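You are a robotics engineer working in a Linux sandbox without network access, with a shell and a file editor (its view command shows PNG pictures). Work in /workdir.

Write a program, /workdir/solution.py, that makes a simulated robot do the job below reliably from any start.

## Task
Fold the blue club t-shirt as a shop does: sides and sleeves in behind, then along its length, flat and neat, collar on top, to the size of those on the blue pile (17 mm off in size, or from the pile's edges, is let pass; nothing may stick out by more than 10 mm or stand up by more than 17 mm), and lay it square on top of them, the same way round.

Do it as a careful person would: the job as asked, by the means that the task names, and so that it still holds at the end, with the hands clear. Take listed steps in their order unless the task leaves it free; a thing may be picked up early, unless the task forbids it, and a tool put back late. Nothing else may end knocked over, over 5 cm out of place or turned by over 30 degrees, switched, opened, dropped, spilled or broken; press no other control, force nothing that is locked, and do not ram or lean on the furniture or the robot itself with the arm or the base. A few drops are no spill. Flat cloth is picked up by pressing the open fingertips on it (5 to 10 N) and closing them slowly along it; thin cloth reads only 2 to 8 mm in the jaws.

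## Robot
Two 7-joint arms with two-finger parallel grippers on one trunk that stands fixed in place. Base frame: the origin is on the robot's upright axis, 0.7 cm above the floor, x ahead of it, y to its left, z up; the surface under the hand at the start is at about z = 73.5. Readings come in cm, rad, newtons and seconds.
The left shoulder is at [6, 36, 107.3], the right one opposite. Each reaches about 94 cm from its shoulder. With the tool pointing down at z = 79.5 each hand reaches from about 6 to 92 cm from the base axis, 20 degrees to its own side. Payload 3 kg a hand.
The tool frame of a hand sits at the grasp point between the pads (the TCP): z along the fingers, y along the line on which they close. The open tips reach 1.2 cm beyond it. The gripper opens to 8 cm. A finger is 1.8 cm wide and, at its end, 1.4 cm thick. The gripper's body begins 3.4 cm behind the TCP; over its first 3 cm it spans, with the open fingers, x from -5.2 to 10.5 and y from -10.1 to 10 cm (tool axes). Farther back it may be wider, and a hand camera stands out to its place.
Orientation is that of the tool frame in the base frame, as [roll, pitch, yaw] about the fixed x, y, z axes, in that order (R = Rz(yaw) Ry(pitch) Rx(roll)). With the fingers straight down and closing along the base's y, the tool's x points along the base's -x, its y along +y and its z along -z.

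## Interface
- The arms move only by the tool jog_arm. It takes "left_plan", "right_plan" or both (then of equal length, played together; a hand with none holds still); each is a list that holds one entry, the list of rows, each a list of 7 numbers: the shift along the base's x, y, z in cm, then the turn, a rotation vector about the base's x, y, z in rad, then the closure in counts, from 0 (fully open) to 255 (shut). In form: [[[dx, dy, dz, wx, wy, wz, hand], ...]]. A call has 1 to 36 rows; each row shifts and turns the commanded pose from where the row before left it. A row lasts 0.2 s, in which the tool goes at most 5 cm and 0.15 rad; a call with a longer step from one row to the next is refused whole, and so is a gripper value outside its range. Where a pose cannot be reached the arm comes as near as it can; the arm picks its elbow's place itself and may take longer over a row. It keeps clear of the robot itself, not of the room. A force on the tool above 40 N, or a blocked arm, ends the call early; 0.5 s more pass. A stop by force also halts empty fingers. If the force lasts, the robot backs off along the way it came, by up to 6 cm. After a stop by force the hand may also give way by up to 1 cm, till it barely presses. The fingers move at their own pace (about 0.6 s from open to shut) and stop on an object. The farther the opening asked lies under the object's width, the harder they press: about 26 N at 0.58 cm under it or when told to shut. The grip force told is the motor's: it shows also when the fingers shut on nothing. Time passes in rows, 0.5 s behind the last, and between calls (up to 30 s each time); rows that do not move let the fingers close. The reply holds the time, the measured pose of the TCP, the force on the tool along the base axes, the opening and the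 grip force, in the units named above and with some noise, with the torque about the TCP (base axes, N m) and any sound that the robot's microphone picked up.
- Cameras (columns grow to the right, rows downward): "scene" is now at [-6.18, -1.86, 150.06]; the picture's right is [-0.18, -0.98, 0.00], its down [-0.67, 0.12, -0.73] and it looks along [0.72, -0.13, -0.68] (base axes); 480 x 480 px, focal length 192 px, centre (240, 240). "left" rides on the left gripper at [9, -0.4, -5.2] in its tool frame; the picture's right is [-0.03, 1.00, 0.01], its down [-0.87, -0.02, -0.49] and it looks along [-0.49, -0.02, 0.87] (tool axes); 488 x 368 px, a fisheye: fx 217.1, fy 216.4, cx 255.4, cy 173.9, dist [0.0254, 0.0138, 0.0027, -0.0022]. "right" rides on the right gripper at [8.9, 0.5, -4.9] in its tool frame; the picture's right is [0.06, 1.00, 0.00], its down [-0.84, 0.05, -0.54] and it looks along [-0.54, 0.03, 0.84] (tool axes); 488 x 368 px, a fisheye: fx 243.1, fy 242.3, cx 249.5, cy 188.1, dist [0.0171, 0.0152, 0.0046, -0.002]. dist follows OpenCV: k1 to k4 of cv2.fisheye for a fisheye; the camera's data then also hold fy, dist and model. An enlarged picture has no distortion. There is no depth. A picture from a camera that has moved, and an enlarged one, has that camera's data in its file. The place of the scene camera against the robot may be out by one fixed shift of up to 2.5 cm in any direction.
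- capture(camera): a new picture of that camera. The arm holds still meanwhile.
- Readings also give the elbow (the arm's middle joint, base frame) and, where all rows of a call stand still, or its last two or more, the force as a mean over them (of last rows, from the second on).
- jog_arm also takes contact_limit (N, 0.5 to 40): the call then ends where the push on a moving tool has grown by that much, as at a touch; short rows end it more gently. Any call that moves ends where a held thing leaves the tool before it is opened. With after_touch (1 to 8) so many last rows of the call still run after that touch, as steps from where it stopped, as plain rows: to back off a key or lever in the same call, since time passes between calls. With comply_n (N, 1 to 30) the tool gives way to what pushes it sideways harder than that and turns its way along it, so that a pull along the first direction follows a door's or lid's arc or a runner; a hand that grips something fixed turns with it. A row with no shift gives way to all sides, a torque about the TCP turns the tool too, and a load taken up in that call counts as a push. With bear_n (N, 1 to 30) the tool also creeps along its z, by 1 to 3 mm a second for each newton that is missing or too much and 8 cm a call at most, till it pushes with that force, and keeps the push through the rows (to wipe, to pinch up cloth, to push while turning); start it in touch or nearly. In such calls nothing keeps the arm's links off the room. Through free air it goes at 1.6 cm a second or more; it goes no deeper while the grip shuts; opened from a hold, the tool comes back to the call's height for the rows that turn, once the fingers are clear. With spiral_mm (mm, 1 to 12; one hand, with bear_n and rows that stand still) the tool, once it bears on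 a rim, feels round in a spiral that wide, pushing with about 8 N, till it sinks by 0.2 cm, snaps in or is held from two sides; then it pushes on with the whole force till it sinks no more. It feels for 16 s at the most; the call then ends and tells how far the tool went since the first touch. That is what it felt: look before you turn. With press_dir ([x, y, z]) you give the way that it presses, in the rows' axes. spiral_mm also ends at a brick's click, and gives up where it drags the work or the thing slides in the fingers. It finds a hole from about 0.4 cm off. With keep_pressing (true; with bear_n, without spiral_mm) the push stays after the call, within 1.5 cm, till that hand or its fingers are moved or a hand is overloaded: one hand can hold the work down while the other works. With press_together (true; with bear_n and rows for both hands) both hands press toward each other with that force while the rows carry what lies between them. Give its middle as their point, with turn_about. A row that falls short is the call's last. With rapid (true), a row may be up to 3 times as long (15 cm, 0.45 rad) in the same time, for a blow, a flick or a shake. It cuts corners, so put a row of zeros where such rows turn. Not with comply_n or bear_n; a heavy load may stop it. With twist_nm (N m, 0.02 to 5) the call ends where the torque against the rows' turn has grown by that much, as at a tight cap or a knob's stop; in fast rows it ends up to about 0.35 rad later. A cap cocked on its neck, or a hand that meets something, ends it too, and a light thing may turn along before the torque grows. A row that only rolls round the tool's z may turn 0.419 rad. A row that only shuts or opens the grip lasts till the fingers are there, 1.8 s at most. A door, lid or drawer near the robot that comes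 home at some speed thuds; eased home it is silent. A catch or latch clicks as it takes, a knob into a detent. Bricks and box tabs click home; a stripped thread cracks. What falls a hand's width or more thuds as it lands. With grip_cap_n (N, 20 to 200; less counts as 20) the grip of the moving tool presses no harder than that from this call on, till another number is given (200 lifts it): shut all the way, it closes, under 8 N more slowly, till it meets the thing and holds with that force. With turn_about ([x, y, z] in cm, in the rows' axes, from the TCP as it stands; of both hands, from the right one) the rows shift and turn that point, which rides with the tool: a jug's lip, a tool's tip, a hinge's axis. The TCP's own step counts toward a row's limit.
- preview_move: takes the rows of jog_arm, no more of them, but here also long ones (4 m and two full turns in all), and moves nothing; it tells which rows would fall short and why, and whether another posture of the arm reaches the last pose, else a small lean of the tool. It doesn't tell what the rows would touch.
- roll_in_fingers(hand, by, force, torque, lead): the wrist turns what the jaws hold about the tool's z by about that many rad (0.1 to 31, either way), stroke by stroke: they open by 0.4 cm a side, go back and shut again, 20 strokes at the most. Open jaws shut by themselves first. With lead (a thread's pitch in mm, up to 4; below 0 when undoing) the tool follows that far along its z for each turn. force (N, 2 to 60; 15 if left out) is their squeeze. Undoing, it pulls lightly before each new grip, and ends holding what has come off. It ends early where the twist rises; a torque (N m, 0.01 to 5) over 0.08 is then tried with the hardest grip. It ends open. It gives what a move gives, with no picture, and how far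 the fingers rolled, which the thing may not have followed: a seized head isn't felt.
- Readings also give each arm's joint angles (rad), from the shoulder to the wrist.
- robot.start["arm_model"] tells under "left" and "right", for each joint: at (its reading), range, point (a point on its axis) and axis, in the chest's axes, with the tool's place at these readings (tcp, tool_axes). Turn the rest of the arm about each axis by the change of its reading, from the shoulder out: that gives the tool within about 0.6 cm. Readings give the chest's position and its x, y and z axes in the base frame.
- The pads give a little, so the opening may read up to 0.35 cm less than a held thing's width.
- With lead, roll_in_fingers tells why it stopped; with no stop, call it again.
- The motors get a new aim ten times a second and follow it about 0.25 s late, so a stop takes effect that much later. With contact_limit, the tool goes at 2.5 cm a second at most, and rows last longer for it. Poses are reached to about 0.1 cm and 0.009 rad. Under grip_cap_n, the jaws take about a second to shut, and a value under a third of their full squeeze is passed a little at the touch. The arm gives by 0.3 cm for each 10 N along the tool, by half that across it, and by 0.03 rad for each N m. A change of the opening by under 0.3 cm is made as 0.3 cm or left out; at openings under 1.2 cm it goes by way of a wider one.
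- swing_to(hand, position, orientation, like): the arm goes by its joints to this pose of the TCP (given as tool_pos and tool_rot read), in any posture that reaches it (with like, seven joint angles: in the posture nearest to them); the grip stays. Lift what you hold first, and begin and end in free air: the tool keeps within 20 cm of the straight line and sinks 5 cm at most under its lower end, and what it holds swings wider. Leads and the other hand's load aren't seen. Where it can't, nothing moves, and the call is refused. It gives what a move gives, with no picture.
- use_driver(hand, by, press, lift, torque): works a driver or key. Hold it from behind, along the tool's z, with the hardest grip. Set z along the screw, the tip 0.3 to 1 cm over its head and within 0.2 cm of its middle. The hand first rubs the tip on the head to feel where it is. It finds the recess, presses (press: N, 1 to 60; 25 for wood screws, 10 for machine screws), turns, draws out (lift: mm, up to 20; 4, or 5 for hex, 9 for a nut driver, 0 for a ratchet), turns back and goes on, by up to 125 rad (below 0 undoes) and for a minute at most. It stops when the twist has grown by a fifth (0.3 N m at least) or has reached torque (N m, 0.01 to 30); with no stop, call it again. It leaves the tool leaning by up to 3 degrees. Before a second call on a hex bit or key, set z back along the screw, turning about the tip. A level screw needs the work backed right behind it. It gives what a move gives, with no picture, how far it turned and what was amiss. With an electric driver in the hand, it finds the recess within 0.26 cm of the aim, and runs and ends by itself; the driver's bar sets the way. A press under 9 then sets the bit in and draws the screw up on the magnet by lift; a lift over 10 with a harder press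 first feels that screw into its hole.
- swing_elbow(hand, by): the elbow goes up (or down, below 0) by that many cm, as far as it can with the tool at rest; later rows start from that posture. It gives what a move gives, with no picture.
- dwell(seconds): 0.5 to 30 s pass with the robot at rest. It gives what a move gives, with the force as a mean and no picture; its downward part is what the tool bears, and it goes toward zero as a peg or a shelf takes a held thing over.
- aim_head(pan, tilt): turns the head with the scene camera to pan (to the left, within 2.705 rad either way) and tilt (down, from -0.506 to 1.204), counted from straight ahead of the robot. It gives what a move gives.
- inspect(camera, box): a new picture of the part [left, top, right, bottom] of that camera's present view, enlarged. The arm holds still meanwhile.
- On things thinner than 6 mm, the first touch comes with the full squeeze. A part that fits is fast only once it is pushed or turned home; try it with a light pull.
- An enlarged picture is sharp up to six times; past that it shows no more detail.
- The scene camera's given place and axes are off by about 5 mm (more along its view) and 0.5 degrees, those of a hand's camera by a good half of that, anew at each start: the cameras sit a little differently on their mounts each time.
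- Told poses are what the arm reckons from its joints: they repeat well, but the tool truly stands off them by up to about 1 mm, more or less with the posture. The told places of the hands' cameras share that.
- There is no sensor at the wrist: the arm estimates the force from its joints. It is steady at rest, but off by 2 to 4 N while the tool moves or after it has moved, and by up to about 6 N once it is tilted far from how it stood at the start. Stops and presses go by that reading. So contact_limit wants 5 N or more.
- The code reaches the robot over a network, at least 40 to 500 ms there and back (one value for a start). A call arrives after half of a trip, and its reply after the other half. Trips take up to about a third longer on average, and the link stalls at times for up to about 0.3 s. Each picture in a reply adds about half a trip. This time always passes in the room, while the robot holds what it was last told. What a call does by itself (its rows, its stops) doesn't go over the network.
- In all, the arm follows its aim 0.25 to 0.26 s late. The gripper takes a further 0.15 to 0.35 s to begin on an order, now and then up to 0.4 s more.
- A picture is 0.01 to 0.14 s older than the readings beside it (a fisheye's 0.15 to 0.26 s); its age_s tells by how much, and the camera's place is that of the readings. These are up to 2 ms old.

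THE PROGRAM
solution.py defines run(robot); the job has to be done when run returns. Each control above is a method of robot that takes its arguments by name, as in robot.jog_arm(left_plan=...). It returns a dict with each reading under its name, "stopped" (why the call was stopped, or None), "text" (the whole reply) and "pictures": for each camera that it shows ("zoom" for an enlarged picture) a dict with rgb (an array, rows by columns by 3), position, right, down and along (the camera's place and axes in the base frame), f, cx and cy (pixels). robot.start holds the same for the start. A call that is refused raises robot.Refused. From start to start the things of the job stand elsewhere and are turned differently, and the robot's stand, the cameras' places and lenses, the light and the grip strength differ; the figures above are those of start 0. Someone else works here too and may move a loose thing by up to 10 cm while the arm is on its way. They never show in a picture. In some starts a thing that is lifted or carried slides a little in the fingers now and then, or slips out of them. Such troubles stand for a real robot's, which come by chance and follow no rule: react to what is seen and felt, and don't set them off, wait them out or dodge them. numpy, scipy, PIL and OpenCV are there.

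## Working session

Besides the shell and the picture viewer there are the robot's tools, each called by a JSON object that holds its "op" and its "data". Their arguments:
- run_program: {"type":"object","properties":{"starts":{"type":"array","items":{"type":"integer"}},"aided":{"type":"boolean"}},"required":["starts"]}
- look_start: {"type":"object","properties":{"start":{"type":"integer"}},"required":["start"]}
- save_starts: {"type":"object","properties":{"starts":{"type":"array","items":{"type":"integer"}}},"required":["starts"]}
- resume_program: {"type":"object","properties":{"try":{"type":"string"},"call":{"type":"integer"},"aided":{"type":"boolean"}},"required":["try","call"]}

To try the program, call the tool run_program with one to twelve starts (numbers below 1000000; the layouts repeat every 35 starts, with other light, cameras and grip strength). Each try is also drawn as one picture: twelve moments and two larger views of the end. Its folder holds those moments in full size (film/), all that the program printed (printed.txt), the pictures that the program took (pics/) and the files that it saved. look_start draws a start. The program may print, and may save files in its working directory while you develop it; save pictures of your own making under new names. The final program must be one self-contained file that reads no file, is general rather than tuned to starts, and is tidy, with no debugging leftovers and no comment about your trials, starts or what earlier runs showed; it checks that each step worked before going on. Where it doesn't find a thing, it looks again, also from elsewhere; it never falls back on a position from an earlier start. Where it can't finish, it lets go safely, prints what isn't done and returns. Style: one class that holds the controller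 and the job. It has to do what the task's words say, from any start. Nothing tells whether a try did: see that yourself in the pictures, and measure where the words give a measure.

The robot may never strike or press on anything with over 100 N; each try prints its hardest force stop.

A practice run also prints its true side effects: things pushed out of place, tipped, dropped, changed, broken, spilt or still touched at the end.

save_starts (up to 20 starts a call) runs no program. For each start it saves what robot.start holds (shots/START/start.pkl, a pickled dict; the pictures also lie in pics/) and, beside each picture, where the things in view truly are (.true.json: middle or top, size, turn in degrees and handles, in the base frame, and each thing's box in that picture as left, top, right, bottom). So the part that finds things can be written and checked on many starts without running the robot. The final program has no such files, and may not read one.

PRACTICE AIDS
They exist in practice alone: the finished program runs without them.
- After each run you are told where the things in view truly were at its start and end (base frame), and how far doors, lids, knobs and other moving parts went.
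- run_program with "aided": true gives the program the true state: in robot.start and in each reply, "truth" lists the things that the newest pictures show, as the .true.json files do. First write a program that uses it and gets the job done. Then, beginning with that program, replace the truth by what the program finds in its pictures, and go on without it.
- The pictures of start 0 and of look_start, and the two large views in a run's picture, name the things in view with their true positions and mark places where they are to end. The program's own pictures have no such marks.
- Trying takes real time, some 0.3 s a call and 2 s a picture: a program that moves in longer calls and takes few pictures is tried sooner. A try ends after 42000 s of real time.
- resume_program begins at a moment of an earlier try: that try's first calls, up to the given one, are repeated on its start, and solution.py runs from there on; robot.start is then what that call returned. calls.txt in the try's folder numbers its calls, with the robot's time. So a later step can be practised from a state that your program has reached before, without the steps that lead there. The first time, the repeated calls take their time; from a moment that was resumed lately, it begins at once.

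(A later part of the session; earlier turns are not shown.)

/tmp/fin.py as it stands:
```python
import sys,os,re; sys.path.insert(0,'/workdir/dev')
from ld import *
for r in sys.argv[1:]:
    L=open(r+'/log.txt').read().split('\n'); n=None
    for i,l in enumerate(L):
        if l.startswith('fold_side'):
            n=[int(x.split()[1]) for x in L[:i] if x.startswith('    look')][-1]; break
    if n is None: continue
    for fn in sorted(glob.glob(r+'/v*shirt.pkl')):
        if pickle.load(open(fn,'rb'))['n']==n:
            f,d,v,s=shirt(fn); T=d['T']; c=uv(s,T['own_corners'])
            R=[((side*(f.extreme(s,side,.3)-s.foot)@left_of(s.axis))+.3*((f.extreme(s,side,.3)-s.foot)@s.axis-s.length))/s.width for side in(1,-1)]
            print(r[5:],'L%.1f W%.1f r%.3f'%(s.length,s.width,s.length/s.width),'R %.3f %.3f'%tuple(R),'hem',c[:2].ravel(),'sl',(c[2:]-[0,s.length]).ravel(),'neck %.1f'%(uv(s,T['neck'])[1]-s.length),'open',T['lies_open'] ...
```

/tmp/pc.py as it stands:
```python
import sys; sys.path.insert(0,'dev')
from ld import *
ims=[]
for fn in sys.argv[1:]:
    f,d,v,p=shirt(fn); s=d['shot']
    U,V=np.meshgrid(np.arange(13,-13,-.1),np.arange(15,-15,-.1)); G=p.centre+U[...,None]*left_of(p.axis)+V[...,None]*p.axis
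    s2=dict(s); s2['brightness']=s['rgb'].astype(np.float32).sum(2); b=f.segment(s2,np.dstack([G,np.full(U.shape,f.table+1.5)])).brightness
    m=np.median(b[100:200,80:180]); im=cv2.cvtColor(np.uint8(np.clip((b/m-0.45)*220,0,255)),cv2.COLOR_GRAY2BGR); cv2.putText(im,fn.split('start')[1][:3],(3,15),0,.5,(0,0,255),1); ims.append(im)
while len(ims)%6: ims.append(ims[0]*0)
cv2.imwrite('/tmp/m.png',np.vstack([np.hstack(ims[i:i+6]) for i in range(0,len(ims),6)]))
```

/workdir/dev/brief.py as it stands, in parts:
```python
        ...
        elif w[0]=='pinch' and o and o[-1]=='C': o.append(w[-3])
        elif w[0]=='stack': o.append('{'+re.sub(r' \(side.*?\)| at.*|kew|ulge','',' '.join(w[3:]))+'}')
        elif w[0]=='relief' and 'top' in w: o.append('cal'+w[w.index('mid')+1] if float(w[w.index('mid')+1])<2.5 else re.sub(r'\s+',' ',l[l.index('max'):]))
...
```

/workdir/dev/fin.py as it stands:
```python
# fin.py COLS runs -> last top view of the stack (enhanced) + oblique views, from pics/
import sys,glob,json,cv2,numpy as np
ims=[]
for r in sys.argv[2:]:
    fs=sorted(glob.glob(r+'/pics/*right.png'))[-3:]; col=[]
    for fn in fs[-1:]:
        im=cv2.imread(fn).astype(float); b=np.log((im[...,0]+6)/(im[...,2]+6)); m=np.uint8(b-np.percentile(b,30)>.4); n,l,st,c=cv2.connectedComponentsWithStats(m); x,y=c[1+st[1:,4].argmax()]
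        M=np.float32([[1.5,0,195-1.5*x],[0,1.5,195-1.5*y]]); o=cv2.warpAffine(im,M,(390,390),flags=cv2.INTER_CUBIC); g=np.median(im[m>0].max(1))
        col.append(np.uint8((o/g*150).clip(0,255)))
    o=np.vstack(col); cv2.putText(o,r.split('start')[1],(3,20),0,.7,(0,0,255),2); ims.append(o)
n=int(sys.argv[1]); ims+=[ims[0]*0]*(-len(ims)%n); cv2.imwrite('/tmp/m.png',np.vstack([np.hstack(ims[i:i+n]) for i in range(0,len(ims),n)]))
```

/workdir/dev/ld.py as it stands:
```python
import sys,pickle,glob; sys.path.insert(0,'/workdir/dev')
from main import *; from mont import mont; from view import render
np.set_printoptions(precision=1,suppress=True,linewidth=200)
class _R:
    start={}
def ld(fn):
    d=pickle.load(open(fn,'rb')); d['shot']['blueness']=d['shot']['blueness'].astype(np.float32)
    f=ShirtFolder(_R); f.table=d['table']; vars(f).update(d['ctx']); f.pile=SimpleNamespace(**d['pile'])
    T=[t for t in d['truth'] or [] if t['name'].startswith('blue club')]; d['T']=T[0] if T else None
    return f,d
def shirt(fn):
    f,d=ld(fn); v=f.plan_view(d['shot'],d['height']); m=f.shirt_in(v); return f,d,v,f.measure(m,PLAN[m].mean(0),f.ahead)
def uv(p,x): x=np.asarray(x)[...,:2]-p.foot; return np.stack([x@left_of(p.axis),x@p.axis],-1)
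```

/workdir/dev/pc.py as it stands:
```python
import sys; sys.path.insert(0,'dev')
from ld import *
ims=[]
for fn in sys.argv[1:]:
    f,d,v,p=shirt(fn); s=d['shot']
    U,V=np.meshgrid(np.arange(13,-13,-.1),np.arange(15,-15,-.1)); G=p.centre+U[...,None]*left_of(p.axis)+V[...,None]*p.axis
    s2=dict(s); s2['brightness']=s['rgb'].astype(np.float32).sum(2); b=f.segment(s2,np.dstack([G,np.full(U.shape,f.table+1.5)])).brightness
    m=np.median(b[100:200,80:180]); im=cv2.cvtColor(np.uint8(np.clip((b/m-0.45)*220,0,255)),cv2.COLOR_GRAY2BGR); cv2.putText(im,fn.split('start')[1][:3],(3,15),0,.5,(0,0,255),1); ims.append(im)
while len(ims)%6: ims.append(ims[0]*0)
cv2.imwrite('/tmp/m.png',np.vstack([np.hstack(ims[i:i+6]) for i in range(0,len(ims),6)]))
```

{"op": "run_program", "data": {"starts": [132,138,143,144,145,148,152,153,154,157,159,162]}}

```text
start 132: the program ran to its end; ended at 510 s after 278 calls; force stops 0; side effects: none; picture: runs/055_start132/film.png
truly, at the start (base frame, cm): blue club t-shirt middle [54.8, 15.2, 75.9], its own corners (two of the hem, then the upper outer ends) [[56.6, 14.8, 73.5], [52.4, 19.9, 73.5], [49.7, 23.2, 73.9], [62.4, 8.9, 73.4]], the middle of its top edge [53.0, 26.5, 73.5], 24% lying open; folded club t-shirt middle [69.2, -18.7, 76.3]; folded club t-shirt middle [69.1, -19.5, 74.3]; red spare spool middle [38.0, 49.6, 75.2], turned -137.0 degrees; pink leader spool middle [46.9, 53.1, 75.2], turned -106.0 degrees; blue washer tub middle [33.2, 56.5, 75.3], turned -53.0 degrees; green cleaner bottle middle [59.1, 59.5, 77.9], turned -21.0 degrees; amber oil dropper middle [48.5, 61.7, 77.5], turned -86.0 degrees; purple wax stick middle [42.8, 65.3, 76.1], turned -100.0 degrees
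truly, at the end (base frame, cm): blue club t-shirt middle [67.8, -19.6, 77.5], its own corners (two of the hem, then the upper outer ends) [[72.7, -10.5, 77.4], [74.6, -14.2, 77.4], [67.1, -17.1, 77.6], [71.2, -20.7, 77.5]], the middle of its top edge [77.4, -13.0, 77.5], 28% lying open; green cleaner bottle middle [59.1, 59.5, 77.9], turned -21.0 degrees; amber oil dropper middle [48.5, 61.7, 77.5], turned -86.0 degrees; white swab tube middle [58.0, 69.2, 76.9], turned -56.0 degrees; pink leader spool middle [46.9, 53.1, 75.2], turned -106.0 degrees; purple wax stick middle [42.8, 65.3, 76.1], turned -100.0 degrees; folded club t-shirt middle [69.0, -18.8, 75.8]; folded club t-shirt middle [69.1, -19.5, 74.1]; red spare spool middle [38.0, 49.6, 75.2], turned -137.0 degrees; yellow grease jar middle [37.1, 65.3, 75.3], turned -95.0 degrees; blue washer tub middle [33.2, 56.5, 75.3], turned -53.0 degrees; orange bearing carton middle [29.2, 65.7, 75.4], turned -68.0 degrees

start 138: the program ran to its end; ended at 616 s after 312 calls; force stops 0; side effects: none; picture: runs/055_start138/film.png
truly, at the start (base frame, cm): blue club t-shirt middle [57.6, 6.7, 76.5], its own corners (two of the hem, then the upper outer ends) [[59.4, 6.0, 74.1], [56.3, 11.8, 74.1], [54.2, 15.5, 74.5], [63.9, -0.9, 74.0]], the middle of its top edge [58.1, 18.2, 74.1], 24% lying open; folded club t-shirt middle [53.3, -40.9, 76.9]; folded club t-shirt middle [53.0, -41.7, 74.9]; pink leader spool middle [48.8, 43.1, 75.8], turned -71.0 degrees; red spare spool middle [40.2, 44.3, 75.8], turned -41.0 degrees; blue washer tub middle [34.3, 41.6, 75.9], turned -99.0 degrees
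truly, at the end (base frame, cm): blue club t-shirt middle [51.5, -41.9, 78.1], its own corners (two of the hem, then the upper outer ends) [[59.8, -35.9, 77.6], [61.3, -40.3, 77.8], [53.2, -39.4, 77.6], [52.7, -40.1, 78.8]], the middle of its top edge [62.0, -39.5, 77.4], 27% lying open; folded club t-shirt middle [53.1, -41.1, 76.2]; folded club t-shirt middle [53.0, -41.7, 74.7]; pink leader spool middle [48.8, 43.1, 75.8], turned -71.0 degrees; green cleaner bottle middle [54.4, 54.7, 78.5], turned -36.0 degrees; red spare spool middle [40.2, 44.3, 75.8], turned -41.0 degrees; white swab tube middle [59.0, 59.1, 77.5], turned -92.0 degrees; amber oil dropper middle [47.5, 58.6, 78.2], turned -112.0 degrees; purple wax stick middle [41.6, 54.1, 76.7], turned -65.0 degrees; blue washer tub middle [34.3, 41.6, 75.9], turned -99.0 degrees; yellow grease jar middle [35.4, 57.2, 75.9], turned -66.0 degrees; orange bearing carton middle [29.1, 51.1, 76.0], turned -75.0 degrees

start 143: the program ran to its end; ended at 541 s after 285 calls; force stops 1, the hardest at 40 N; side effects: none; picture: runs/055_start143/film.png
truly, at the start (base frame, cm): blue club t-shirt middle [47.4, 0.6, 77.7], its own corners (two of the hem, then the upper outer ends) [[49.2, 0.3, 75.2], [44.8, 5.3, 75.2], [41.9, 8.4, 75.6], [55.3, -5.3, 75.2]], the middle of its top edge [45.0, 11.9, 75.2], 24% lying open; folded club t-shirt middle [49.3, -30.5, 78.1]; green cleaner bottle middle [55.8, 49.5, 79.7], turned -118.0 degrees; folded club t-shirt middle [48.9, -31.3, 76.1]; pink leader spool middle [48.0, 48.7, 77.0], turned -127.0 degrees; white swab tube middle [52.8, 57.5, 78.7], turned -120.0 degrees; red spare spool middle [33.6, 47.4, 77.0], turned -41.0 degrees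; purple wax stick middle [40.5, 60.1, 77.9], turned -101.0 degrees; amber oil dropper middle [47.3, 63.0, 79.3], turned -73.0 degrees
truly, at the end (base frame, cm): blue club t-shirt middle [48.6, -30.4, 79.2], its own corners (two of the hem, then the upper outer ends) [[55.2, -18.5, 79.4], [57.9, -32.9, 78.8], [50.0, -28.5, 79.2], [48.6, -24.1, 79.8]], the middle of its top edge [58.1, -28.0, 79.1], 29% lying open; green cleaner bottle middle [55.8, 49.5, 79.7], turned -118.0 degrees; folded club t-shirt middle [49.0, -30.6, 77.4]; white swab tube middle [52.8, 57.5, 78.7], turned -120.0 degrees; pink leader spool middle [48.0, 48.7, 77.0], turned -127.0 degrees; folded club t-shirt middle [48.9, -31.3, 75.9]; amber oil dropper middle [47.3, 63.0, 79.3], turned -73.0 degrees; purple wax stick middle [40.5, 60.1, 77.9], turned -101.0 degrees; red spare spool middle [33.6, 47.4, 77.0], turned -41.0 degrees; yellow grease jar middle [33.9, 59.6, 77.1], turned -74.0 degrees; blue washer tub middle [30.3, 53.6, 77.1], turned -77.0 degrees; orange bearing carton middle [27.0, 60.7, 77.2], turned -101.0 degrees

start 144: the program ran to its end; ended at 581 s after 284 calls; force stops 1, the hardest at 40 N; side effects: none; picture: runs/055_start144/film.png
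truly, at the start (base frame, cm): blue club t-shirt middle [53.7, 3.8, 77.6], its own corners (two of the hem, then the upper outer ends) [[55.5, 3.3, 75.2], [51.5, 8.6, 75.2], [48.8, 11.9, 75.6], [61.1, -2.7, 75.1]], the middle of its top edge [52.2, 15.2, 75.2], 24% lying open; folded club t-shirt middle [59.4, -28.2, 78.0]; folded club t-shirt middle [59.5, -29.0, 76.0]; pink leader spool middle [50.8, 48.3, 76.9], turned -78.0 degrees; green cleaner bottle middle [61.2, 53.1, 79.6], turned -105.0 degrees
truly, at the end (base frame, cm): blue club t-shirt middle [57.7, -29.8, 79.2], its own corners (two of the hem, then the upper outer ends) [[61.3, -19.1, 79.0], [65.6, -24.7, 79.2], [56.8, -29.3, 78.4], [57.8, -29.5, 79.3]], the middle of its top edge [65.8, -22.1, 79.2], 28% lying open; green cleaner bottle middle [61.2, 53.1, 79.6], turned -105.0 degrees; folded club t-shirt middle [59.3, -28.3, 77.5]; white swab tube middle [53.3, 55.8, 78.6], turned -132.0 degrees; pink leader spool middle [50.8, 48.3, 76.9], turned -78.0 degrees; folded club t-shirt middle [59.4, -29.0, 75.9]; amber oil dropper middle [50.2, 61.6, 79.3], turned -117.0 degrees; purple wax stick middle [42.4, 56.9, 77.8], turned -128.0 degrees; red spare spool middle [33.3, 44.7, 76.9], turned -30.0 degrees; yellow grease jar middle [36.4, 60.1, 77.0], turned -85.0 degrees

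start 145: the program ran to its end; ended at 494 s after 259 calls; force stops 0; side effects: none; picture: runs/055_start145/film.png
truly, at the start (base frame, cm): blue club t-shirt middle [68.2, 0.5, 77.0], its own corners (two of the hem, then the upper outer ends) [[69.6, -0.8, 74.5], [68.8, 5.8, 74.5], [68.2, 10.0, 74.9], [71.3, -8.8, 74.5]], the middle of its top edge [72.8, 11.1, 74.5], 24% lying open; blue washer tub middle [58.9, 45.2, 76.4], turned -71.0 degrees; folded club t-shirt middle [68.6, -34.6, 77.4]; red spare spool middle [64.5, 48.3, 76.3], turned -97.0 degrees; pink leader spool middle [73.0, 45.7, 76.3], turned -104.0 degrees; folded club t-shirt middle [67.9, -34.9, 75.4]; orange bearing carton middle [61.7, 56.4, 76.5], turned -113.0 degrees; purple wax stick middle [70.9, 57.0, 77.2], turned -111.0 degrees; green cleaner bottle middle [82.6, 54.1, 79.0], turned -127.0 degrees
truly, at the end (base frame, cm): blue club t-shirt middle [67.0, -34.1, 78.7], its own corners (two of the hem, then the upper outer ends) [[77.6, -33.3, 78.5], [72.3, -42.2, 78.4], [69.5, -33.2, 78.4], [70.2, -37.7, 79.1]], the middle of its top edge [78.3, -39.2, 78.8], 28% lying open; blue washer tub middle [58.9, 45.2, 76.4], turned -71.0 degrees; red spare spool middle [64.5, 48.3, 76.3], turned -97.0 degrees; folded club t-shirt middle [68.5, -34.5, 76.9]; folded club t-shirt middle [67.8, -34.9, 75.2]; orange bearing carton middle [61.7, 56.4, 76.5], turned -113.0 degrees; pink leader spool middle [73.0, 45.7, 76.3], turned -104.0 degrees; purple wax stick middle [70.9, 57.0, 77.2], turned -111.0 degrees; yellow grease jar middle [65.9, 61.0, 76.4], turned -73.0 degrees; green cleaner bottle middle [82.6, 54.1, 79.0], turned -127.0 degrees; amber oil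 dropper middle [78.5, 60.2, 78.6], turned -134.0 degrees; white swab tube middle [89.2, 55.4, 78.0], turned -80.0 degrees

start 148: the program ran to its end; ended at 470 s after 260 calls; force stops 0; side effects: none; picture: runs/055_start148/film.png
truly, at the start (base frame, cm): blue club t-shirt middle [67.6, 1.5, 77.2], its own corners (two of the hem, then the upper outer ends) [[69.2, 0.5, 74.7], [67.3, 6.8, 74.8], [66.0, 10.9, 75.2], [72.3, -7.2, 74.7]], the middle of its top edge [70.3, 12.7, 74.8], 24% lying open; folded club t-shirt middle [66.7, -35.7, 77.6]; folded club t-shirt middle [66.5, -36.5, 75.6]; blue washer tub middle [51.6, 39.2, 76.6], turned -142.0 degrees; red spare spool middle [58.3, 44.2, 76.5], turned -134.0 degrees; pink leader spool middle [72.9, 41.0, 76.5], turned -106.0 degrees; orange bearing carton middle [50.5, 48.9, 76.7], turned -54.0 degrees; yellow grease jar middle [58.4, 50.7, 76.6], turned -78.0 degrees; green cleaner bottle middle [82.7, 40.4, 79.2], turned -44.0 degrees; purple wax stick middle [66.0, 52.2, 77.4], turned -149.0 degrees; amber oil dropper middle [73.2, 55.8, 78.8], turned -122.0 degrees; white swab tube middle [79.8, 55.6, 78.2], turned -131.0 degrees
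truly, at the end (base frame, cm): blue club t-shirt middle [65.7, -35.7, 79.0], its own corners (two of the hem, then the upper outer ends) [[72.9, -29.6, 78.7], [74.0, -30.9, 78.8], [65.1, -32.7, 78.9], [69.0, -34.1, 79.2]], the middle of its top edge [76.8, -31.8, 79.1], 26% lying open; red spare spool middle [58.3, 44.2, 76.5], turned -134.0 degrees; blue washer tub middle [51.6, 39.2, 76.6], turned -142.0 degrees; folded club t-shirt middle [66.5, -35.8, 77.1]; yellow grease jar middle [58.4, 50.7, 76.6], turned -78.0 degrees; orange bearing carton middle [50.5, 48.9, 76.7], turned -54.0 degrees; purple wax stick middle [66.0, 52.2, 77.4], turned -149.0 degrees; folded club t-shirt middle [66.4, -36.6, 75.5]; pink leader spool middle [72.9, 41.0, 76.5], turned -106.0 degrees; amber oil dropper middle [73.2, 55.8, 78.8], turned -122.0 degrees; green cleaner bottle middle [82.7, 40.4, 79.2], turned -44.0 degrees; white swab tube middle [79.8, 55.6, 78.2], turned -131.0 degrees

start 152: the program ran to its end; ended at 523 s after 294 calls; force stops 0; side effects: none; picture: runs/055_start152/film.png
truly, at the start (base frame, cm): blue club t-shirt middle [55.8, -2.8, 76.2], its own corners (two of the hem, then the upper outer ends) [[57.6, -3.4, 73.8], [54.0, 2.2, 73.8], [51.6, 5.7, 74.2], [62.7, -9.9, 73.8]], the middle of its top edge [55.3, 8.7, 73.8], 24% lying open; green cleaner bottle middle [58.1, 49.7, 78.3], turned -65.0 degrees; folded club t-shirt middle [46.1, -32.5, 76.7]; folded club t-shirt middle [45.6, -33.2, 74.6]; pink leader spool middle [47.9, 47.5, 75.6], turned -122.0 degrees; white swab tube middle [56.6, 56.0, 77.3], turned -78.0 degrees; amber oil dropper middle [50.8, 57.6, 77.9], turned -31.0 degrees; red spare spool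 middle [38.6, 50.5, 75.6], turned -109.0 degrees; purple wax stick middle [41.1, 56.9, 76.5], turned -43.0 degrees
truly, at the end (base frame, cm): blue club t-shirt middle [44.5, -32.7, 77.8], its own corners (two of the hem, then the upper outer ends) [[54.4, -29.0, 77.0], [53.8, -35.1, 77.6], [46.6, -30.9, 77.6], [47.9, -31.1, 78.0]], the middle of its top edge [56.0, -30.4, 77.5], 29% lying open; green cleaner bottle middle [58.1, 49.7, 78.3], turned -65.0 degrees; white swab tube middle [56.6, 56.0, 77.3], turned -78.0 degrees; pink leader spool middle [47.9, 47.5, 75.6], turned -122.0 degrees; folded club t-shirt middle [45.9, -32.5, 76.0]; amber oil dropper middle [50.8, 57.6, 77.9], turned -31.0 degrees; folded club t-shirt middle [45.6, -33.2, 74.5]; red spare spool middle [38.6, 50.5, 75.6], turned -109.0 degrees; purple wax stick middle [41.1, 56.9, 76.5], turned -43.0 degrees; yellow grease jar middle [33.1, 58.7, 75.7], turned -141.0 degrees; orange bearing carton middle [29.2, 52.2, 75.8], turned -107.0 degrees; blue washer tub middle [27.2, 44.8, 75.7], turned -88.0 degrees

start 153: the program ran to its end; ended at 431 s after 236 calls; force stops 0; side effects: none; picture: runs/055_start153/film.png
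truly, at the start (base frame, cm): blue club t-shirt middle [59.8, 6.5, 77.0], its own corners (two of the hem, then the upper outer ends) [[61.0, 5.0, 74.6], [60.8, 11.7, 74.6], [60.7, 15.9, 75.0], [62.0, -3.2, 74.6]], the middle of its top edge [65.3, 16.5, 74.6], 24% lying open; folded club t-shirt middle [59.2, -43.0, 77.5]; red spare spool middle [53.0, 46.7, 76.4], turned -94.0 degrees; folded club t-shirt middle [58.5, -43.4, 75.4]; green cleaner bottle middle [71.6, 43.2, 79.1], turned -140.0 degrees; pink leader spool middle [64.5, 51.1, 76.4], turned -101.0 degrees; yellow grease jar middle [53.1, 54.8, 76.5], turned -138.0 degrees
truly, at the end (base frame, cm): blue club t-shirt middle [57.7, -42.5, 78.7], its own corners (two of the hem, then the upper outer ends) [[68.0, -43.2, 78.7], [66.3, -48.5, 78.5], [58.9, -39.9, 78.6], [61.8, -42.2, 78.8]], the middle of its top edge [68.5, -46.5, 79.3], 27% lying open; folded club t-shirt middle [58.8, -42.8, 76.9]; folded club t-shirt middle [58.4, -43.3, 75.3]; green cleaner bottle middle [71.6, 43.2, 79.1], turned -140.0 degrees; red spare spool middle [53.0, 46.7, 76.4], turned -94.0 degrees; pink leader spool middle [64.5, 51.1, 76.4], turned -101.0 degrees; yellow grease jar middle [53.1, 54.8, 76.5], turned -138.0 degrees; purple wax stick middle [59.7, 59.6, 77.3], turned -83.0 degrees; blue washer tub middle [43.7, 56.3, 76.5], turned -112.0 degrees; white swab tube middle [72.0, 59.2, 78.1], turned -96.0 degrees; amber oil dropper middle [67.0, 61.5, 78.7], turned -86.0 degrees; orange bearing carton middle [45.3, 63.1, 76.6], turned -144.0 degrees

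start 154: the program ran to its end; ended at 565 s after 311 calls; force stops 0; side effects: none; picture: runs/055_start154/film.png
truly, at the start (base frame, cm): blue club t-shirt middle [61.8, 6.1, 76.0], its own corners (two of the hem, then the upper outer ends) [[63.3, 4.8, 73.5], [62.0, 11.4, 73.5], [61.1, 15.5, 73.9], [65.6, -3.1, 73.5]], the middle of its top edge [65.6, 16.9, 73.5], 24% lying open; folded club t-shirt middle [62.3, -27.9, 76.4]; folded club t-shirt middle [61.5, -28.1, 74.4]; red spare spool middle [41.9, 52.2, 75.3], turned -34.0 degrees; pink leader spool middle [49.4, 53.9, 75.3], turned -37.0 degrees; green cleaner bottle middle [63.5, 54.2, 78.0], turned -67.0 degrees; amber oil dropper middle [50.9, 60.8, 77.6], turned -48.0 degrees; blue washer tub middle [35.6, 56.7, 75.4], turned -58.0 degrees; purple wax stick middle [44.6, 62.4, 76.2], turned -39.0 degrees
truly, at the end (base frame, cm): blue club t-shirt middle [61.3, -27.9, 77.5], its own corners (two of the hem, then the upper outer ends) [[72.8, -29.8, 77.3], [66.4, -36.0, 77.4], [63.4, -26.2, 77.7], [63.2, -29.9, 77.3]], the middle of its top edge [70.4, -34.8, 78.0], 29% lying open; green cleaner bottle middle [63.5, 54.2, 78.0], turned -67.0 degrees; folded club t-shirt middle [62.1, -27.9, 75.7]; pink leader spool middle [49.4, 53.9, 75.3], turned -37.0 degrees; amber oil dropper middle [50.9, 60.8, 77.6], turned -48.0 degrees; white swab tube middle [62.9, 63.3, 77.0], turned -116.0 degrees; folded club t-shirt middle [61.4, -28.0, 74.2]; red spare spool middle [41.9, 52.2, 75.3], turned -34.0 degrees; purple wax stick middle [44.6, 62.4, 76.2], turned -39.0 degrees; blue washer tub middle [35.6, 56.7, 75.4], turned -58.0 degrees; yellow grease jar middle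 [39.2, 64.7, 75.4], turned -64.0 degrees; orange bearing carton middle [29.4, 62.9, 75.5], turned -68.0 degrees

start 157: the program ran to its end; ended at 453 s after 237 calls; force stops 0; side effects: none; picture: runs/055_start157/film.png
truly, at the start (base frame, cm): blue club t-shirt middle [49.7, 25.7, 77.4], its own corners (two of the hem, then the upper outer ends) [[51.4, 25.0, 75.0], [48.2, 30.8, 75.0], [46.1, 34.4, 75.4], [56.1, 18.2, 74.9]], the middle of its top edge [49.9, 37.2, 75.0], 23% lying open; red spare spool middle [35.4, 61.5, 76.8], turned -88.0 degrees; pink leader spool middle [42.8, 62.6, 76.8], turned -70.0 degrees; blue washer tub middle [23.0, 62.3, 76.9], turned -37.0 degrees; folded club t-shirt middle [65.1, -20.3, 77.8]; folded club t-shirt middle [64.6, -20.9, 75.8]; amber oil dropper middle [42.6, 73.7, 79.1], turned -64.0 degrees; green cleaner bottle middle [57.4, 72.1, 79.5], turned -60.0 degrees; orange bearing carton middle [22.3, 69.4, 77.0], turned -65.0 degrees
truly, at the end (base frame, cm): blue club t-shirt middle [63.7, -20.5, 79.2], its own corners (two of the hem, then the upper outer ends) [[75.4, -16.0, 79.5], [74.2, -22.7, 79.2], [64.9, -17.0, 79.1], [65.8, -24.5, 79.3]], the middle of its top edge [74.7, -19.3, 79.3], 27% lying open; folded club t-shirt middle [65.0, -20.3, 77.4]; folded club t-shirt middle [64.6, -20.9, 75.7]; green cleaner bottle middle [57.4, 72.1, 79.5], turned -60.0 degrees; pink leader spool middle [42.8, 62.6, 76.8], turned -70.0 degrees; red spare spool middle [35.4, 61.5, 76.8], turned -88.0 degrees; amber oil dropper middle [42.6, 73.7, 79.1], turned -64.0 degrees; white swab tube middle [50.1, 81.5, 78.5], turned -34.0 degrees; purple wax stick middle [36.0, 76.2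, 77.7], turned -96.0 degrees; blue washer tub middle [23.0, 62.3, 76.9], turned -37.0 degrees; yellow grease jar middle [29.0, 74.9, 76.9], turned -44.0 degrees

start 159: the program ran to its end; ended at 448 s after 242 calls; force stops 0; side effects: none; picture: runs/055_start159/film.png
truly, at the start (base frame, cm): blue club t-shirt middle [50.5, -0.9, 76.6], its own corners (two of the hem, then the upper outer ends) [[52.1, -2.0, 74.1], [50.1, 4.4, 74.1], [48.8, 8.4, 74.5], [55.3, -9.6, 74.1]], the middle of its top edge [53.0, 10.3, 74.1], 24% lying open; folded club t-shirt middle [52.8, -42.1, 77.0]; folded club t-shirt middle [52.0, -41.9, 75.0]; green cleaner bottle middle [65.6, 42.5, 78.6], turned -50.0 degrees
truly, at the end (base frame, cm): blue club t-shirt middle [52.7, -40.2, 78.3], its own corners (two of the hem, then the upper outer ends) [[60.4, -48.2, 78.3], [56.4, -49.8, 78.3], [56.3, -40.3, 77.9], [50.4, -42.2, 78.7]], the middle of its top edge [57.8, -50.5, 78.2], 28% lying open; green cleaner bottle middle [65.6, 42.5, 78.6], turned -50.0 degrees; folded club t-shirt middle [52.8, -41.9, 76.5]; amber oil dropper middle [56.7, 47.0, 78.2], turned -106.0 degrees; pink leader spool middle [49.5, 43.6, 75.9], turned -112.0 degrees; folded club t-shirt middle [52.0, -41.8, 74.8]; white swab tube middle [60.4, 52.0, 77.6], turned -140.0 degrees; purple wax stick middle [49.9, 51.2, 76.8], turned -76.0 degrees; red spare spool middle [42.3, 44.0, 75.9], turned -99.0 degrees; blue washer tub middle [35.9, 40.3, 76.0], turned -125.0 degrees; yellow grease jar middle [43.3, 53.5, 76.0], turned -145.0 degrees; orange bearing carton middle [33.5, 49.7, 76.1], turned -66.0 degrees

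start 162: the program ran to its end; ended at 536 s after 295 calls; force stops 1, the hardest at 40 N; side effects: none; picture: runs/055_start162/film.png
truly, at the start (base frame, cm): blue club t-shirt middle [47.2, 22.2, 77.7], its own corners (two of the hem, then the upper outer ends) [[49.1, 22.1, 75.2], [44.2, 26.6, 75.2], [41.0, 29.3, 75.6], [55.7, 17.2, 75.2]], the middle of its top edge [43.7, 33.1, 75.3], 24% lying open; green cleaner bottle middle [50.0, 64.1, 79.7], turned -95.0 degrees; folded club t-shirt middle [56.3, -26.1, 78.1]; pink leader spool middle [41.0, 64.4, 77.0], turned -78.0 degrees; folded club t-shirt middle [55.9, -26.8, 76.1]; red spare spool middle [31.7, 65.1, 77.0], turned -105.0 degrees; amber oil dropper middle [44.2, 71.3, 79.3], turned -88.0 degrees; blue washer tub middle [22.9, 61.6, 77.1], turned -44.0 degrees; purple wax stick middle [36.5, 73.1, 77.9], turned -51.0 degrees
truly, at the end (base frame, cm): blue club t-shirt middle [54.7, -26.6, 79.2], its own corners (two of the hem, then the upper outer ends) [[64.6, -23.3, 79.0], [65.2, -29.7, 78.9], [55.4, -26.1, 78.7], [57.2, -24.8, 79.3]], the middle of its top edge [65.8, -23.8, 79.1], 27% lying open; folded club t-shirt middle [56.1, -26.2, 77.4]; folded club t-shirt middle [55.9, -26.8, 75.9]; green cleaner bottle middle [50.0, 64.1, 79.7], turned -95.0 degrees; pink leader spool middle [41.0, 64.4, 77.0], turned -78.0 degrees; amber oil dropper middle [44.2, 71.3, 79.3], turned -88.0 degrees; red spare spool middle [31.7, 65.1, 77.0], turned -105.0 degrees; purple wax stick middle [36.5, 73.1, 77.9], turned -51.0 degrees; white swab tube middle [44.0, 79.0, 78.7], turned -63.0 degrees
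```

```bash
cd /workdir; sed -i "s/' '.join(w\[3:\]))+'}')/' '.join(w[2:]))+'}')/" dev/brief.py; python3 dev/brief.py 055 | sed -E 's/\([01] \.[0-9]+\.[0-9]+ [0-9]+\) //g; s/<The shirt lies folded on the pile.> go/OK/; s/\(the readings.*commande//' | cut -c1-900; python3 dev/fin.py 4 runs/055_start*
```

```text
132:  h3.50 P D Ly AW SH TO sL s sL s TUG FS >164:left hand would fall short: row 14 (row 14: the arm would meet the other arm; short by 1.0 cm and 0.0 rad) >165:left hand would fall short: row 16, 17 (row 16: the arm would meet the other arm; short by 21.2 cm and 0.384 rad) >174:left hand : row 16 (row 16: joint 6 at its end (1 is at the shoulder); short by 0.7 cm and 0.0 rad) <a pose was out of reach.> FS FS FL C w0.78 SQ {L-0.1-0.9 R+0.4+0.1 F+0.4+0.2 C+0.4+0.1 p0.6 b 0.7} OK n276 t510 real3567
138:  h3.50 P D Ly AW SH TO sL s TUG FS FS FL C w0.86 SQ {L-0.9-1.1 R+0.6+0.3 F-0.9-1.6 C+0.9+0.7 p1.3 b 0.8} tw {L-0.8-1.2 R+0.3-0.3 F+0.9+0.7 C-0.6-1.0 p0.9 b 0.9} tw {L-0.4+0.2 R-0.1-1.3 F+0.8+0.8 C-0.8-0.9 p1.0 b 0.9} tw {L-0.8-1.5 R+0.4-0.1 F+0.8+0.7 C-1.1-0.9 p1.2 b 1.0} tw {L-0.6-1.4 R+0.3-0.5 F+0.9+0.7 C-1.1-1.1 p1.1 b 0.9} OK n310 t615 real4282
143:  h3.40 P D Ly AW SH TO sL s sL s TUG FS FS FL C >231:stopped in row 1 (right hand): the force on the tool passed its limit at 40 N  SQ {L+0.6+0.9 R-0.5+0.3 F-0.5-1.7 C+0.7+1.0 p1.4 b 1.3} tw {L+0.1+1.0 R-0.5+0.4 F+0.2-0.4 C+0.7+0.5 p0.4 b 1.0} OK n283 t540 real3754
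144: >10:stopped in row 16 (left hand): the force on the tool passed its limit at 40 N   h3.00 P D Ly AW SH TO sL s sL s TUG FS FS FL C w0.90 SQ {L+0.8-0.4 R+1.0+0.7 F-0.0-1.3 C-0.3-0.0 p1.0 b 2.5} tw {L+0.7-0.2 R+1.1+0.4 F+0.8+0.2 C-0.3-0.1 p0.5 b 0.8} OK n282 t580 real3894
145:  h3.00 P D Ly AW SH TO sL s TUG FS FS FL C w1.00 SQ {L-0.6-1.2 R+0.4+0.6 F+0.7+0.3 C+0.2+0.1 p0.9 b 0.8} tw {L-0.3-0.6 R+0.2-0.1 F+0.7+0.5 C+0.7+0.7 p0.3 b 1.0} OK n257 t493 real3654
148:  h3.20 P D Ly AW SH TO sL s sL s TUG FS FS FL C w0.90 SQ {L-0.4-0.9 R-0.7-0.9 F-0.6-0.9 C+0.8+0.6 p0.8 b 0.8} OK n258 t469 real3547
152:  h3.30 P D Ly AW SH TO sL s TUG FS FS FL C w0.61 SQ {L-0.3-1.7 R+0.3+1.5 F-1.5-1.6 C+1.5+1.6 p1.6 b 0.6} tw {L-0.5-1.5 R+0.3+1.6 F+0.0-1.1 C+1.0+1.0 p1.6 b 0.8} tw {L+0.5+0.1 R-0.1+1.1 F-0.1-1.0 C+1.3+1.0 p1.0 b 0.7} tw {L+0.2+0.3 R+0.3+1.2 F+1.0+0.4 C+0.5+0.1 p0.4 b 0.7} OK n292 t523 real3909
153:  h3.60 P D Ly AW SH TO sL s TUG FS FS FL C w1.20 SQ {L+0.0-0.8 R+0.5-0.0 F+0.1-0.4 C+0.0+0.1 p0.5 b 1.0} OK n234 t431 real3243
154:  h3.20 P D Ly AW SH TO sL s TUG FS FS FL C w0.76 SQ {L-0.9-1.6 R+1.4+1.2 F-0.0-0.3 C+0.6+0.2 p1.4 b 0.7} tw {L-0.9-1.5 R+1.1+1.0 F-0.0-0.3 C+0.3+0.5 p1.3 b 0.9} tw {L-0.7-1.2 R+1.0+0.9 F-0.0-0.3 C+0.5+0.7 p1.1 b 0.8} tw {L-0.4-0.3 R+0.7+0.6 F-0.2-0.3 C+0.6+0.8 p0.6 b 0.6} OK n309 t564 real3980
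157:  h3.20 P D Ly AW SH TO sL s TUG FS FS FL C w0.90 SQ {L+0.4+0.0 R+0.3+1.0 F+0.7-0.4 C-0.5+0.1 p0.6 b 0.7} OK n235 t452 real3413
159:  h4.10 P D Ly AW SH TO sL s TUG FS FS FL C w0.84 SQ {L+1.0-0.0 R-0.4-0.5 F+0.1+0.4 C-0.4-0.0 p0.7 b 0.7} OK n240 t448 real3256
162: >10:stopped in row 16 (left hand): the force on the tool passed its limit at 40 N   h3.40 P D Ly AW SH TO sL s TUG FS FS FL C w0.84 SQ {L+0.4-1.4 R+0.4+1.4 F-1.1-1.6 C-0.2+1.0 p1.4 b 0.9} tw {L+0.6-0.8 R+0.0+0.9 F-1.0-1.8 C+0.3+1.0 p1.5 b 0.8} tw {L+0.0-0.9 R+0.0+0.9 F-0.3-1.0 C+0.2+1.0 p1.0 b 1.0} tw {L+0.2-0.5 R-0.2+0.2 F+0.3+0.5 C-0.6-0.3 p0.4 b 1.1} OK n293 t536 real4032
```

View /tmp/m.png

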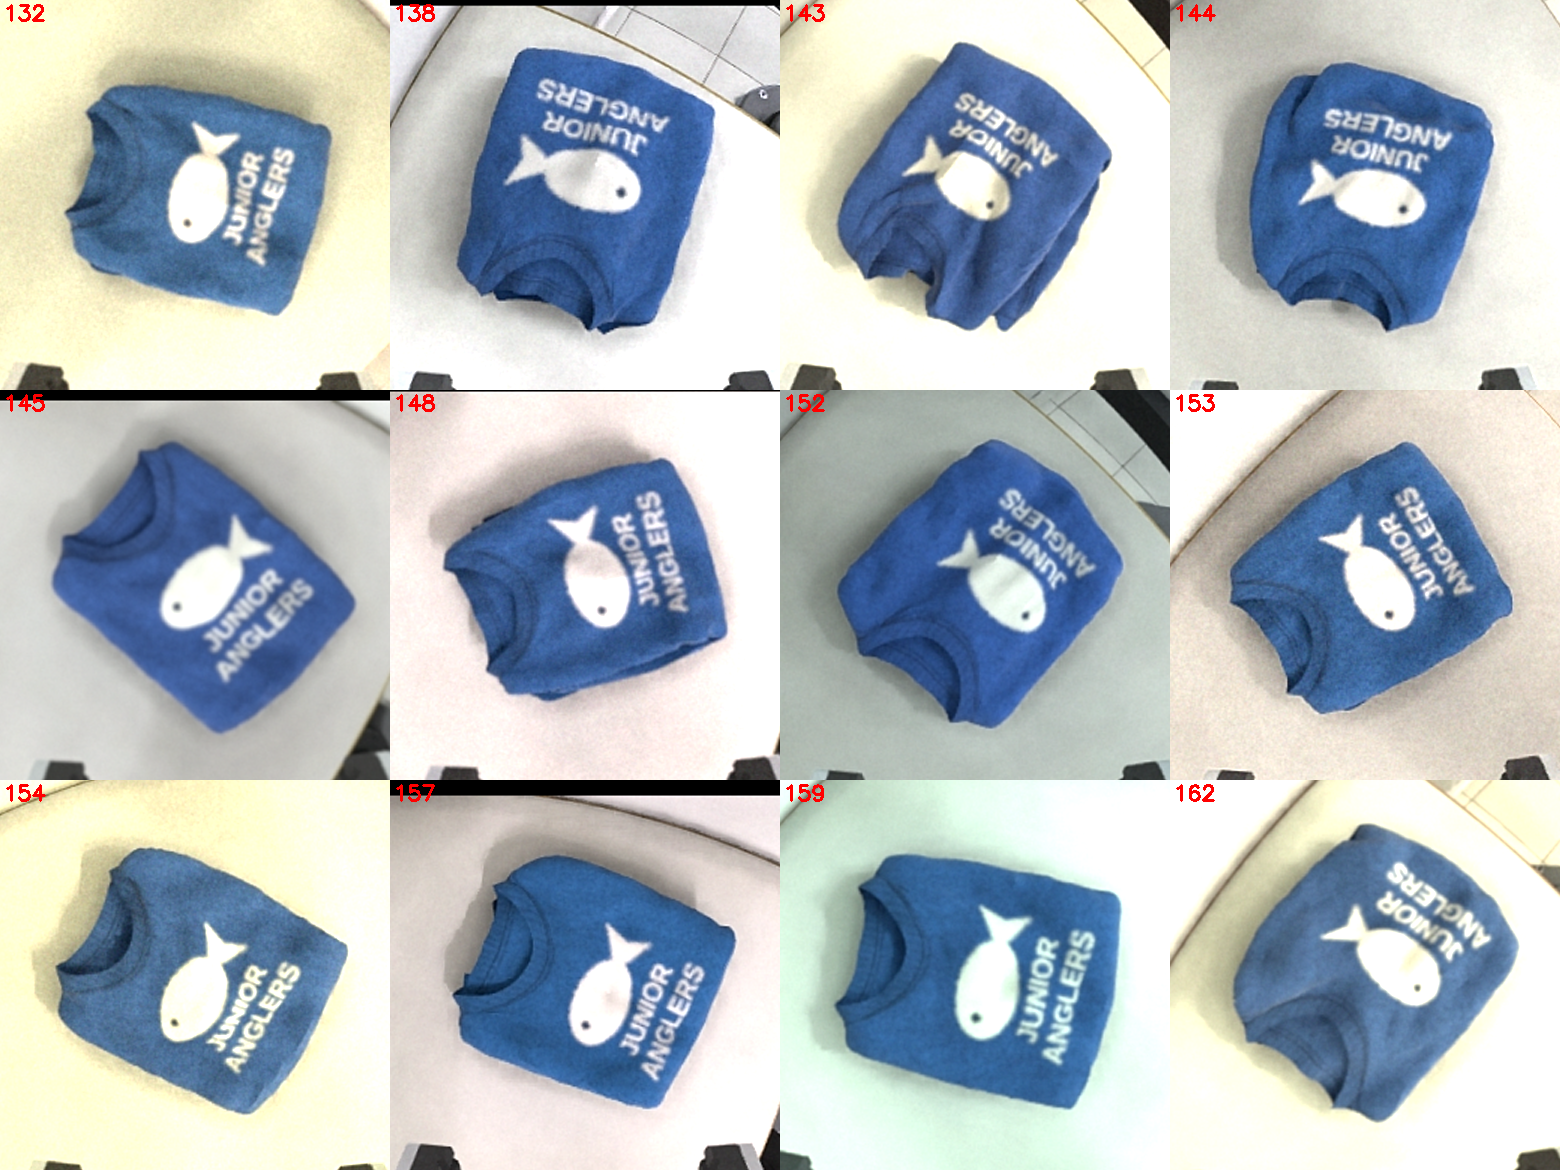

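```bash
cd /workdir; for r in runs/055_*; do echo "${r#*start} $(sed -n 2p $r/log.txt | cut -c20-120) $(grep -m1 -o 'table [0-9.]*' $r/log.txt) $(grep '^10 ' $r/arm.txt | cut -d'|' -f1 | cut -c10-)"; done; sed -n '/^fold_length/,/^square_up/p' runs/055_start143/log.txt | cut -c1-150;  sed -n '/^fold_length/,/^square_up/p' runs/055_start144/log.txt | cut -c1-150; grep -E '^(229|23[0-3]) ' runs/055_start143/arm.txt | cut -d'|' -f2; P=""; for r in runs/055_*; do P="$P $(ls $r/v*_shirt.pkl | tail -1)"; done; python3 dev/pc.py $P
```

```text
132 id 3.5 med 3.4 max 4.5 [] table 73.38 t17.9 wall 27 [45.1 38.   1.1  0.   0.   0. ] e[ 26.  37. 133.] q[-0.   0.4 -0.   2.7  0.1  0.1 -0.1] 
138 id 3.5 med 3.5 max 4.0 [] table 73.99 t17.5 wall 34 [33.6  7.9  1.7 -0.  -0.   0. ] e[ 23.  25. 133.] q[ 0.5  0.4  0.2  2.7 -0.6  0.1  1.2] 
143 id 3.4 med 3.2 max 3.7 [] table 75.09 t15.7 wall 26 [57.6 29.5  2.8  0.  -0.   0. ] e[ 29.  34. 131.] q[ 0.1  0.5  0.   2.3 -0.1  0.3  0.2] 
144 stopped in row 16 (left hand): the force on the tool passed its limit at 40 N (the readings are from  table 75.09 t16.6 wall 29 [44.6 30.   2.8  0.  -0.   0. ] e[ 24.  34. 134.] q[ 0.1  0.3  0.   2.7 -0.   0.1  0.2] 
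145 id 3.0 med 2.9 max 3.3 [] table 74.46 t16.0 wall 20 [53.4 27.3  2.2  0.  -0.  -0. ] e[ 28.  33. 132.] q[ 0.1  0.5  0.   2.4 -0.   0.3  0.2] 
148 id 3.2 med 3.1 max 3.9 [] table 74.66 t14.5 wall 28 [49.5 22.7  2.4  0.  -0.   0. ] e[ 26.  31. 132.] q[ 0.2  0.4  0.1  2.5 -0.2  0.2  0.4] 
152 id 3.3 med 3.1 max 3.6 [] table 73.71 t17.3 wall 30 [43.7 25.2  1.4 -0.   0.  -0. ] e[ 25.  32. 133.] q[ 0.2  0.4  0.   2.7 -0.2  0.1  0.4] 
153 id 3.6 med 3.5 max 4.1 [] table 74.51 t14.3 wall 20 [44.6 30.1  2.2  0.   0.  -0. ] e[ 25.  33. 134.] q[ 0.2  0.4 -0.   2.7  0.   0.1  0.1] 
154 id 3.2 med 3.2 max 3.8 [] table 73.41 t16.2 wall 23 [44.6 30.4  1.1 -0.  -0.  -0. ] e[ 26.  34. 133.] q[ 0.1  0.4  0.   2.7 -0.1  0.1  0.2] 
157 id 3.2 med 3.1 max 3.6 [] table 74.95 t17.6 wall 15 [36.4  8.   2.7 -0.   0.   0. ] e[ 24.  27. 133.] q[ 0.3  0.4  0.3  2.6 -0.6  0.2  1.2] 
159 id 4.1 med 4.1 max 4.6 [] table 73.99 t16.4 wall 29 [43.5 24.5  1.7  0.  -0.  -0. ] e[ 25.  32. 134.] q[ 0.2  0.4  0.   2.7 -0.2  0.1  0.4] 
162 stopped in row 16 (left hand): the force on the tool passed its limit at 40 N (the readings are from  table 75.15 t15.3 wall 15 [33.2  8.   2.8 -0.   0.   0. ] e[ 22.  27. 134.] q[ 0.4  0.4  0.3  2.7 -0.7  0.2  1.3] 
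fold_length n202 t380 real2414
    look 205 c[58.6  8.7] a-0.5 L42.6 W17.8 area 758 flat/sl 0 0.458 0.528 off -1.5 open None 
    pinch 213 diff 0.04 l [38.1 15.3  1.7] lean0.20 F6 w0.31 r [38.7  2.2  1.6] lean0.20 F1 w0.23 dt 10.0
carry_to_pile n217 t406 real2593
    pile 220 c[ 49.1 -30.6] a18.9 L21.9 W18.2 h3.20 e[ 47.4 -30.3] ea18.7
    look 225 c[68.9  8.1] a-2.8 L21.2 W18.4 area 372 flat/sl 0 0.465 0.460 off -4.1 open None 
      > 231 jog_arm stopped in row 1 (right hand): the force on the tool passed its limit at 40 N (the readings are from after the stop); the commande
    pinch 232 diff 0.03 r [62.1  8.5  1.7] lean0.21 F2 w2.11 dt 11.6
    over: emblem moved [0. 0.] hang None
    rel [-0.   5.2] w 0.7
square_up n238 t446 real2994
fold_length n203 t413 real2580
    look 206 c[60.   9.8] a4.8 L42.8 W16.6 area 739 flat/sl 0 0.601 0.480 off -1.5 open None 
    pinch 214 diff 0.07 l [39.  14.1  1.7] lean0.20 F2 w0.31 r [39.6  2.1  1.9] lean0.20 F4 w0.23 dt 10.0
carry_to_pile n218 t441 real2752
    pile 221 c[ 59.4 -28.6] a46.9 L21.7 W18.1 h3.40 e[ 57.9 -29.1] ea47.6
    look 226 c[68.3 12.5] a10.0 L21.5 W19.4 area 384 flat/sl 0 0.437 0.445 off 2.4 open None 
    pinch 232 diff 0.01 r [61.8 11.5  1.7] lean0.23 F12 w0.90 dt 13.9
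    over: emblem moved [-0.4  0.4] hang None
    rel [0.  5.4] w 0.86
square_up n238 t484 real3218
 [61.8  8.4  2.8  1.5  0.2 -0. ] e[ 30. -19. 122.] q[ 0.6  0.9  0.1  1.6 -0.4  0.6 -0.5]
 [62.   8.4  2.3  1.5  0.2 -0. ] e[ 30. -19. 121.] q[ 0.6  0.9  0.1  1.6 -0.4  0.6 -0.5]
 [61.9  8.5  2.1  1.5  0.2 -0. ] e[ 30. -19. 121.] q[ 0.6  0.9  0.1  1.6 -0.4  0.6 -0.5]
 [62.1  8.5  1.7  1.5  0.2 -0. ] e[ 30. -19. 121.] q[ 0.6  0.9  0.1  1.6 -0.4  0.6 -0.5]
 [ 62.2 -26.1  25.9  -1.2  -0.    0. ] e[ 18. -33. 138.] q[ 0.3  0.1 -0.2  2.1  0.   0.9  1.4]
```

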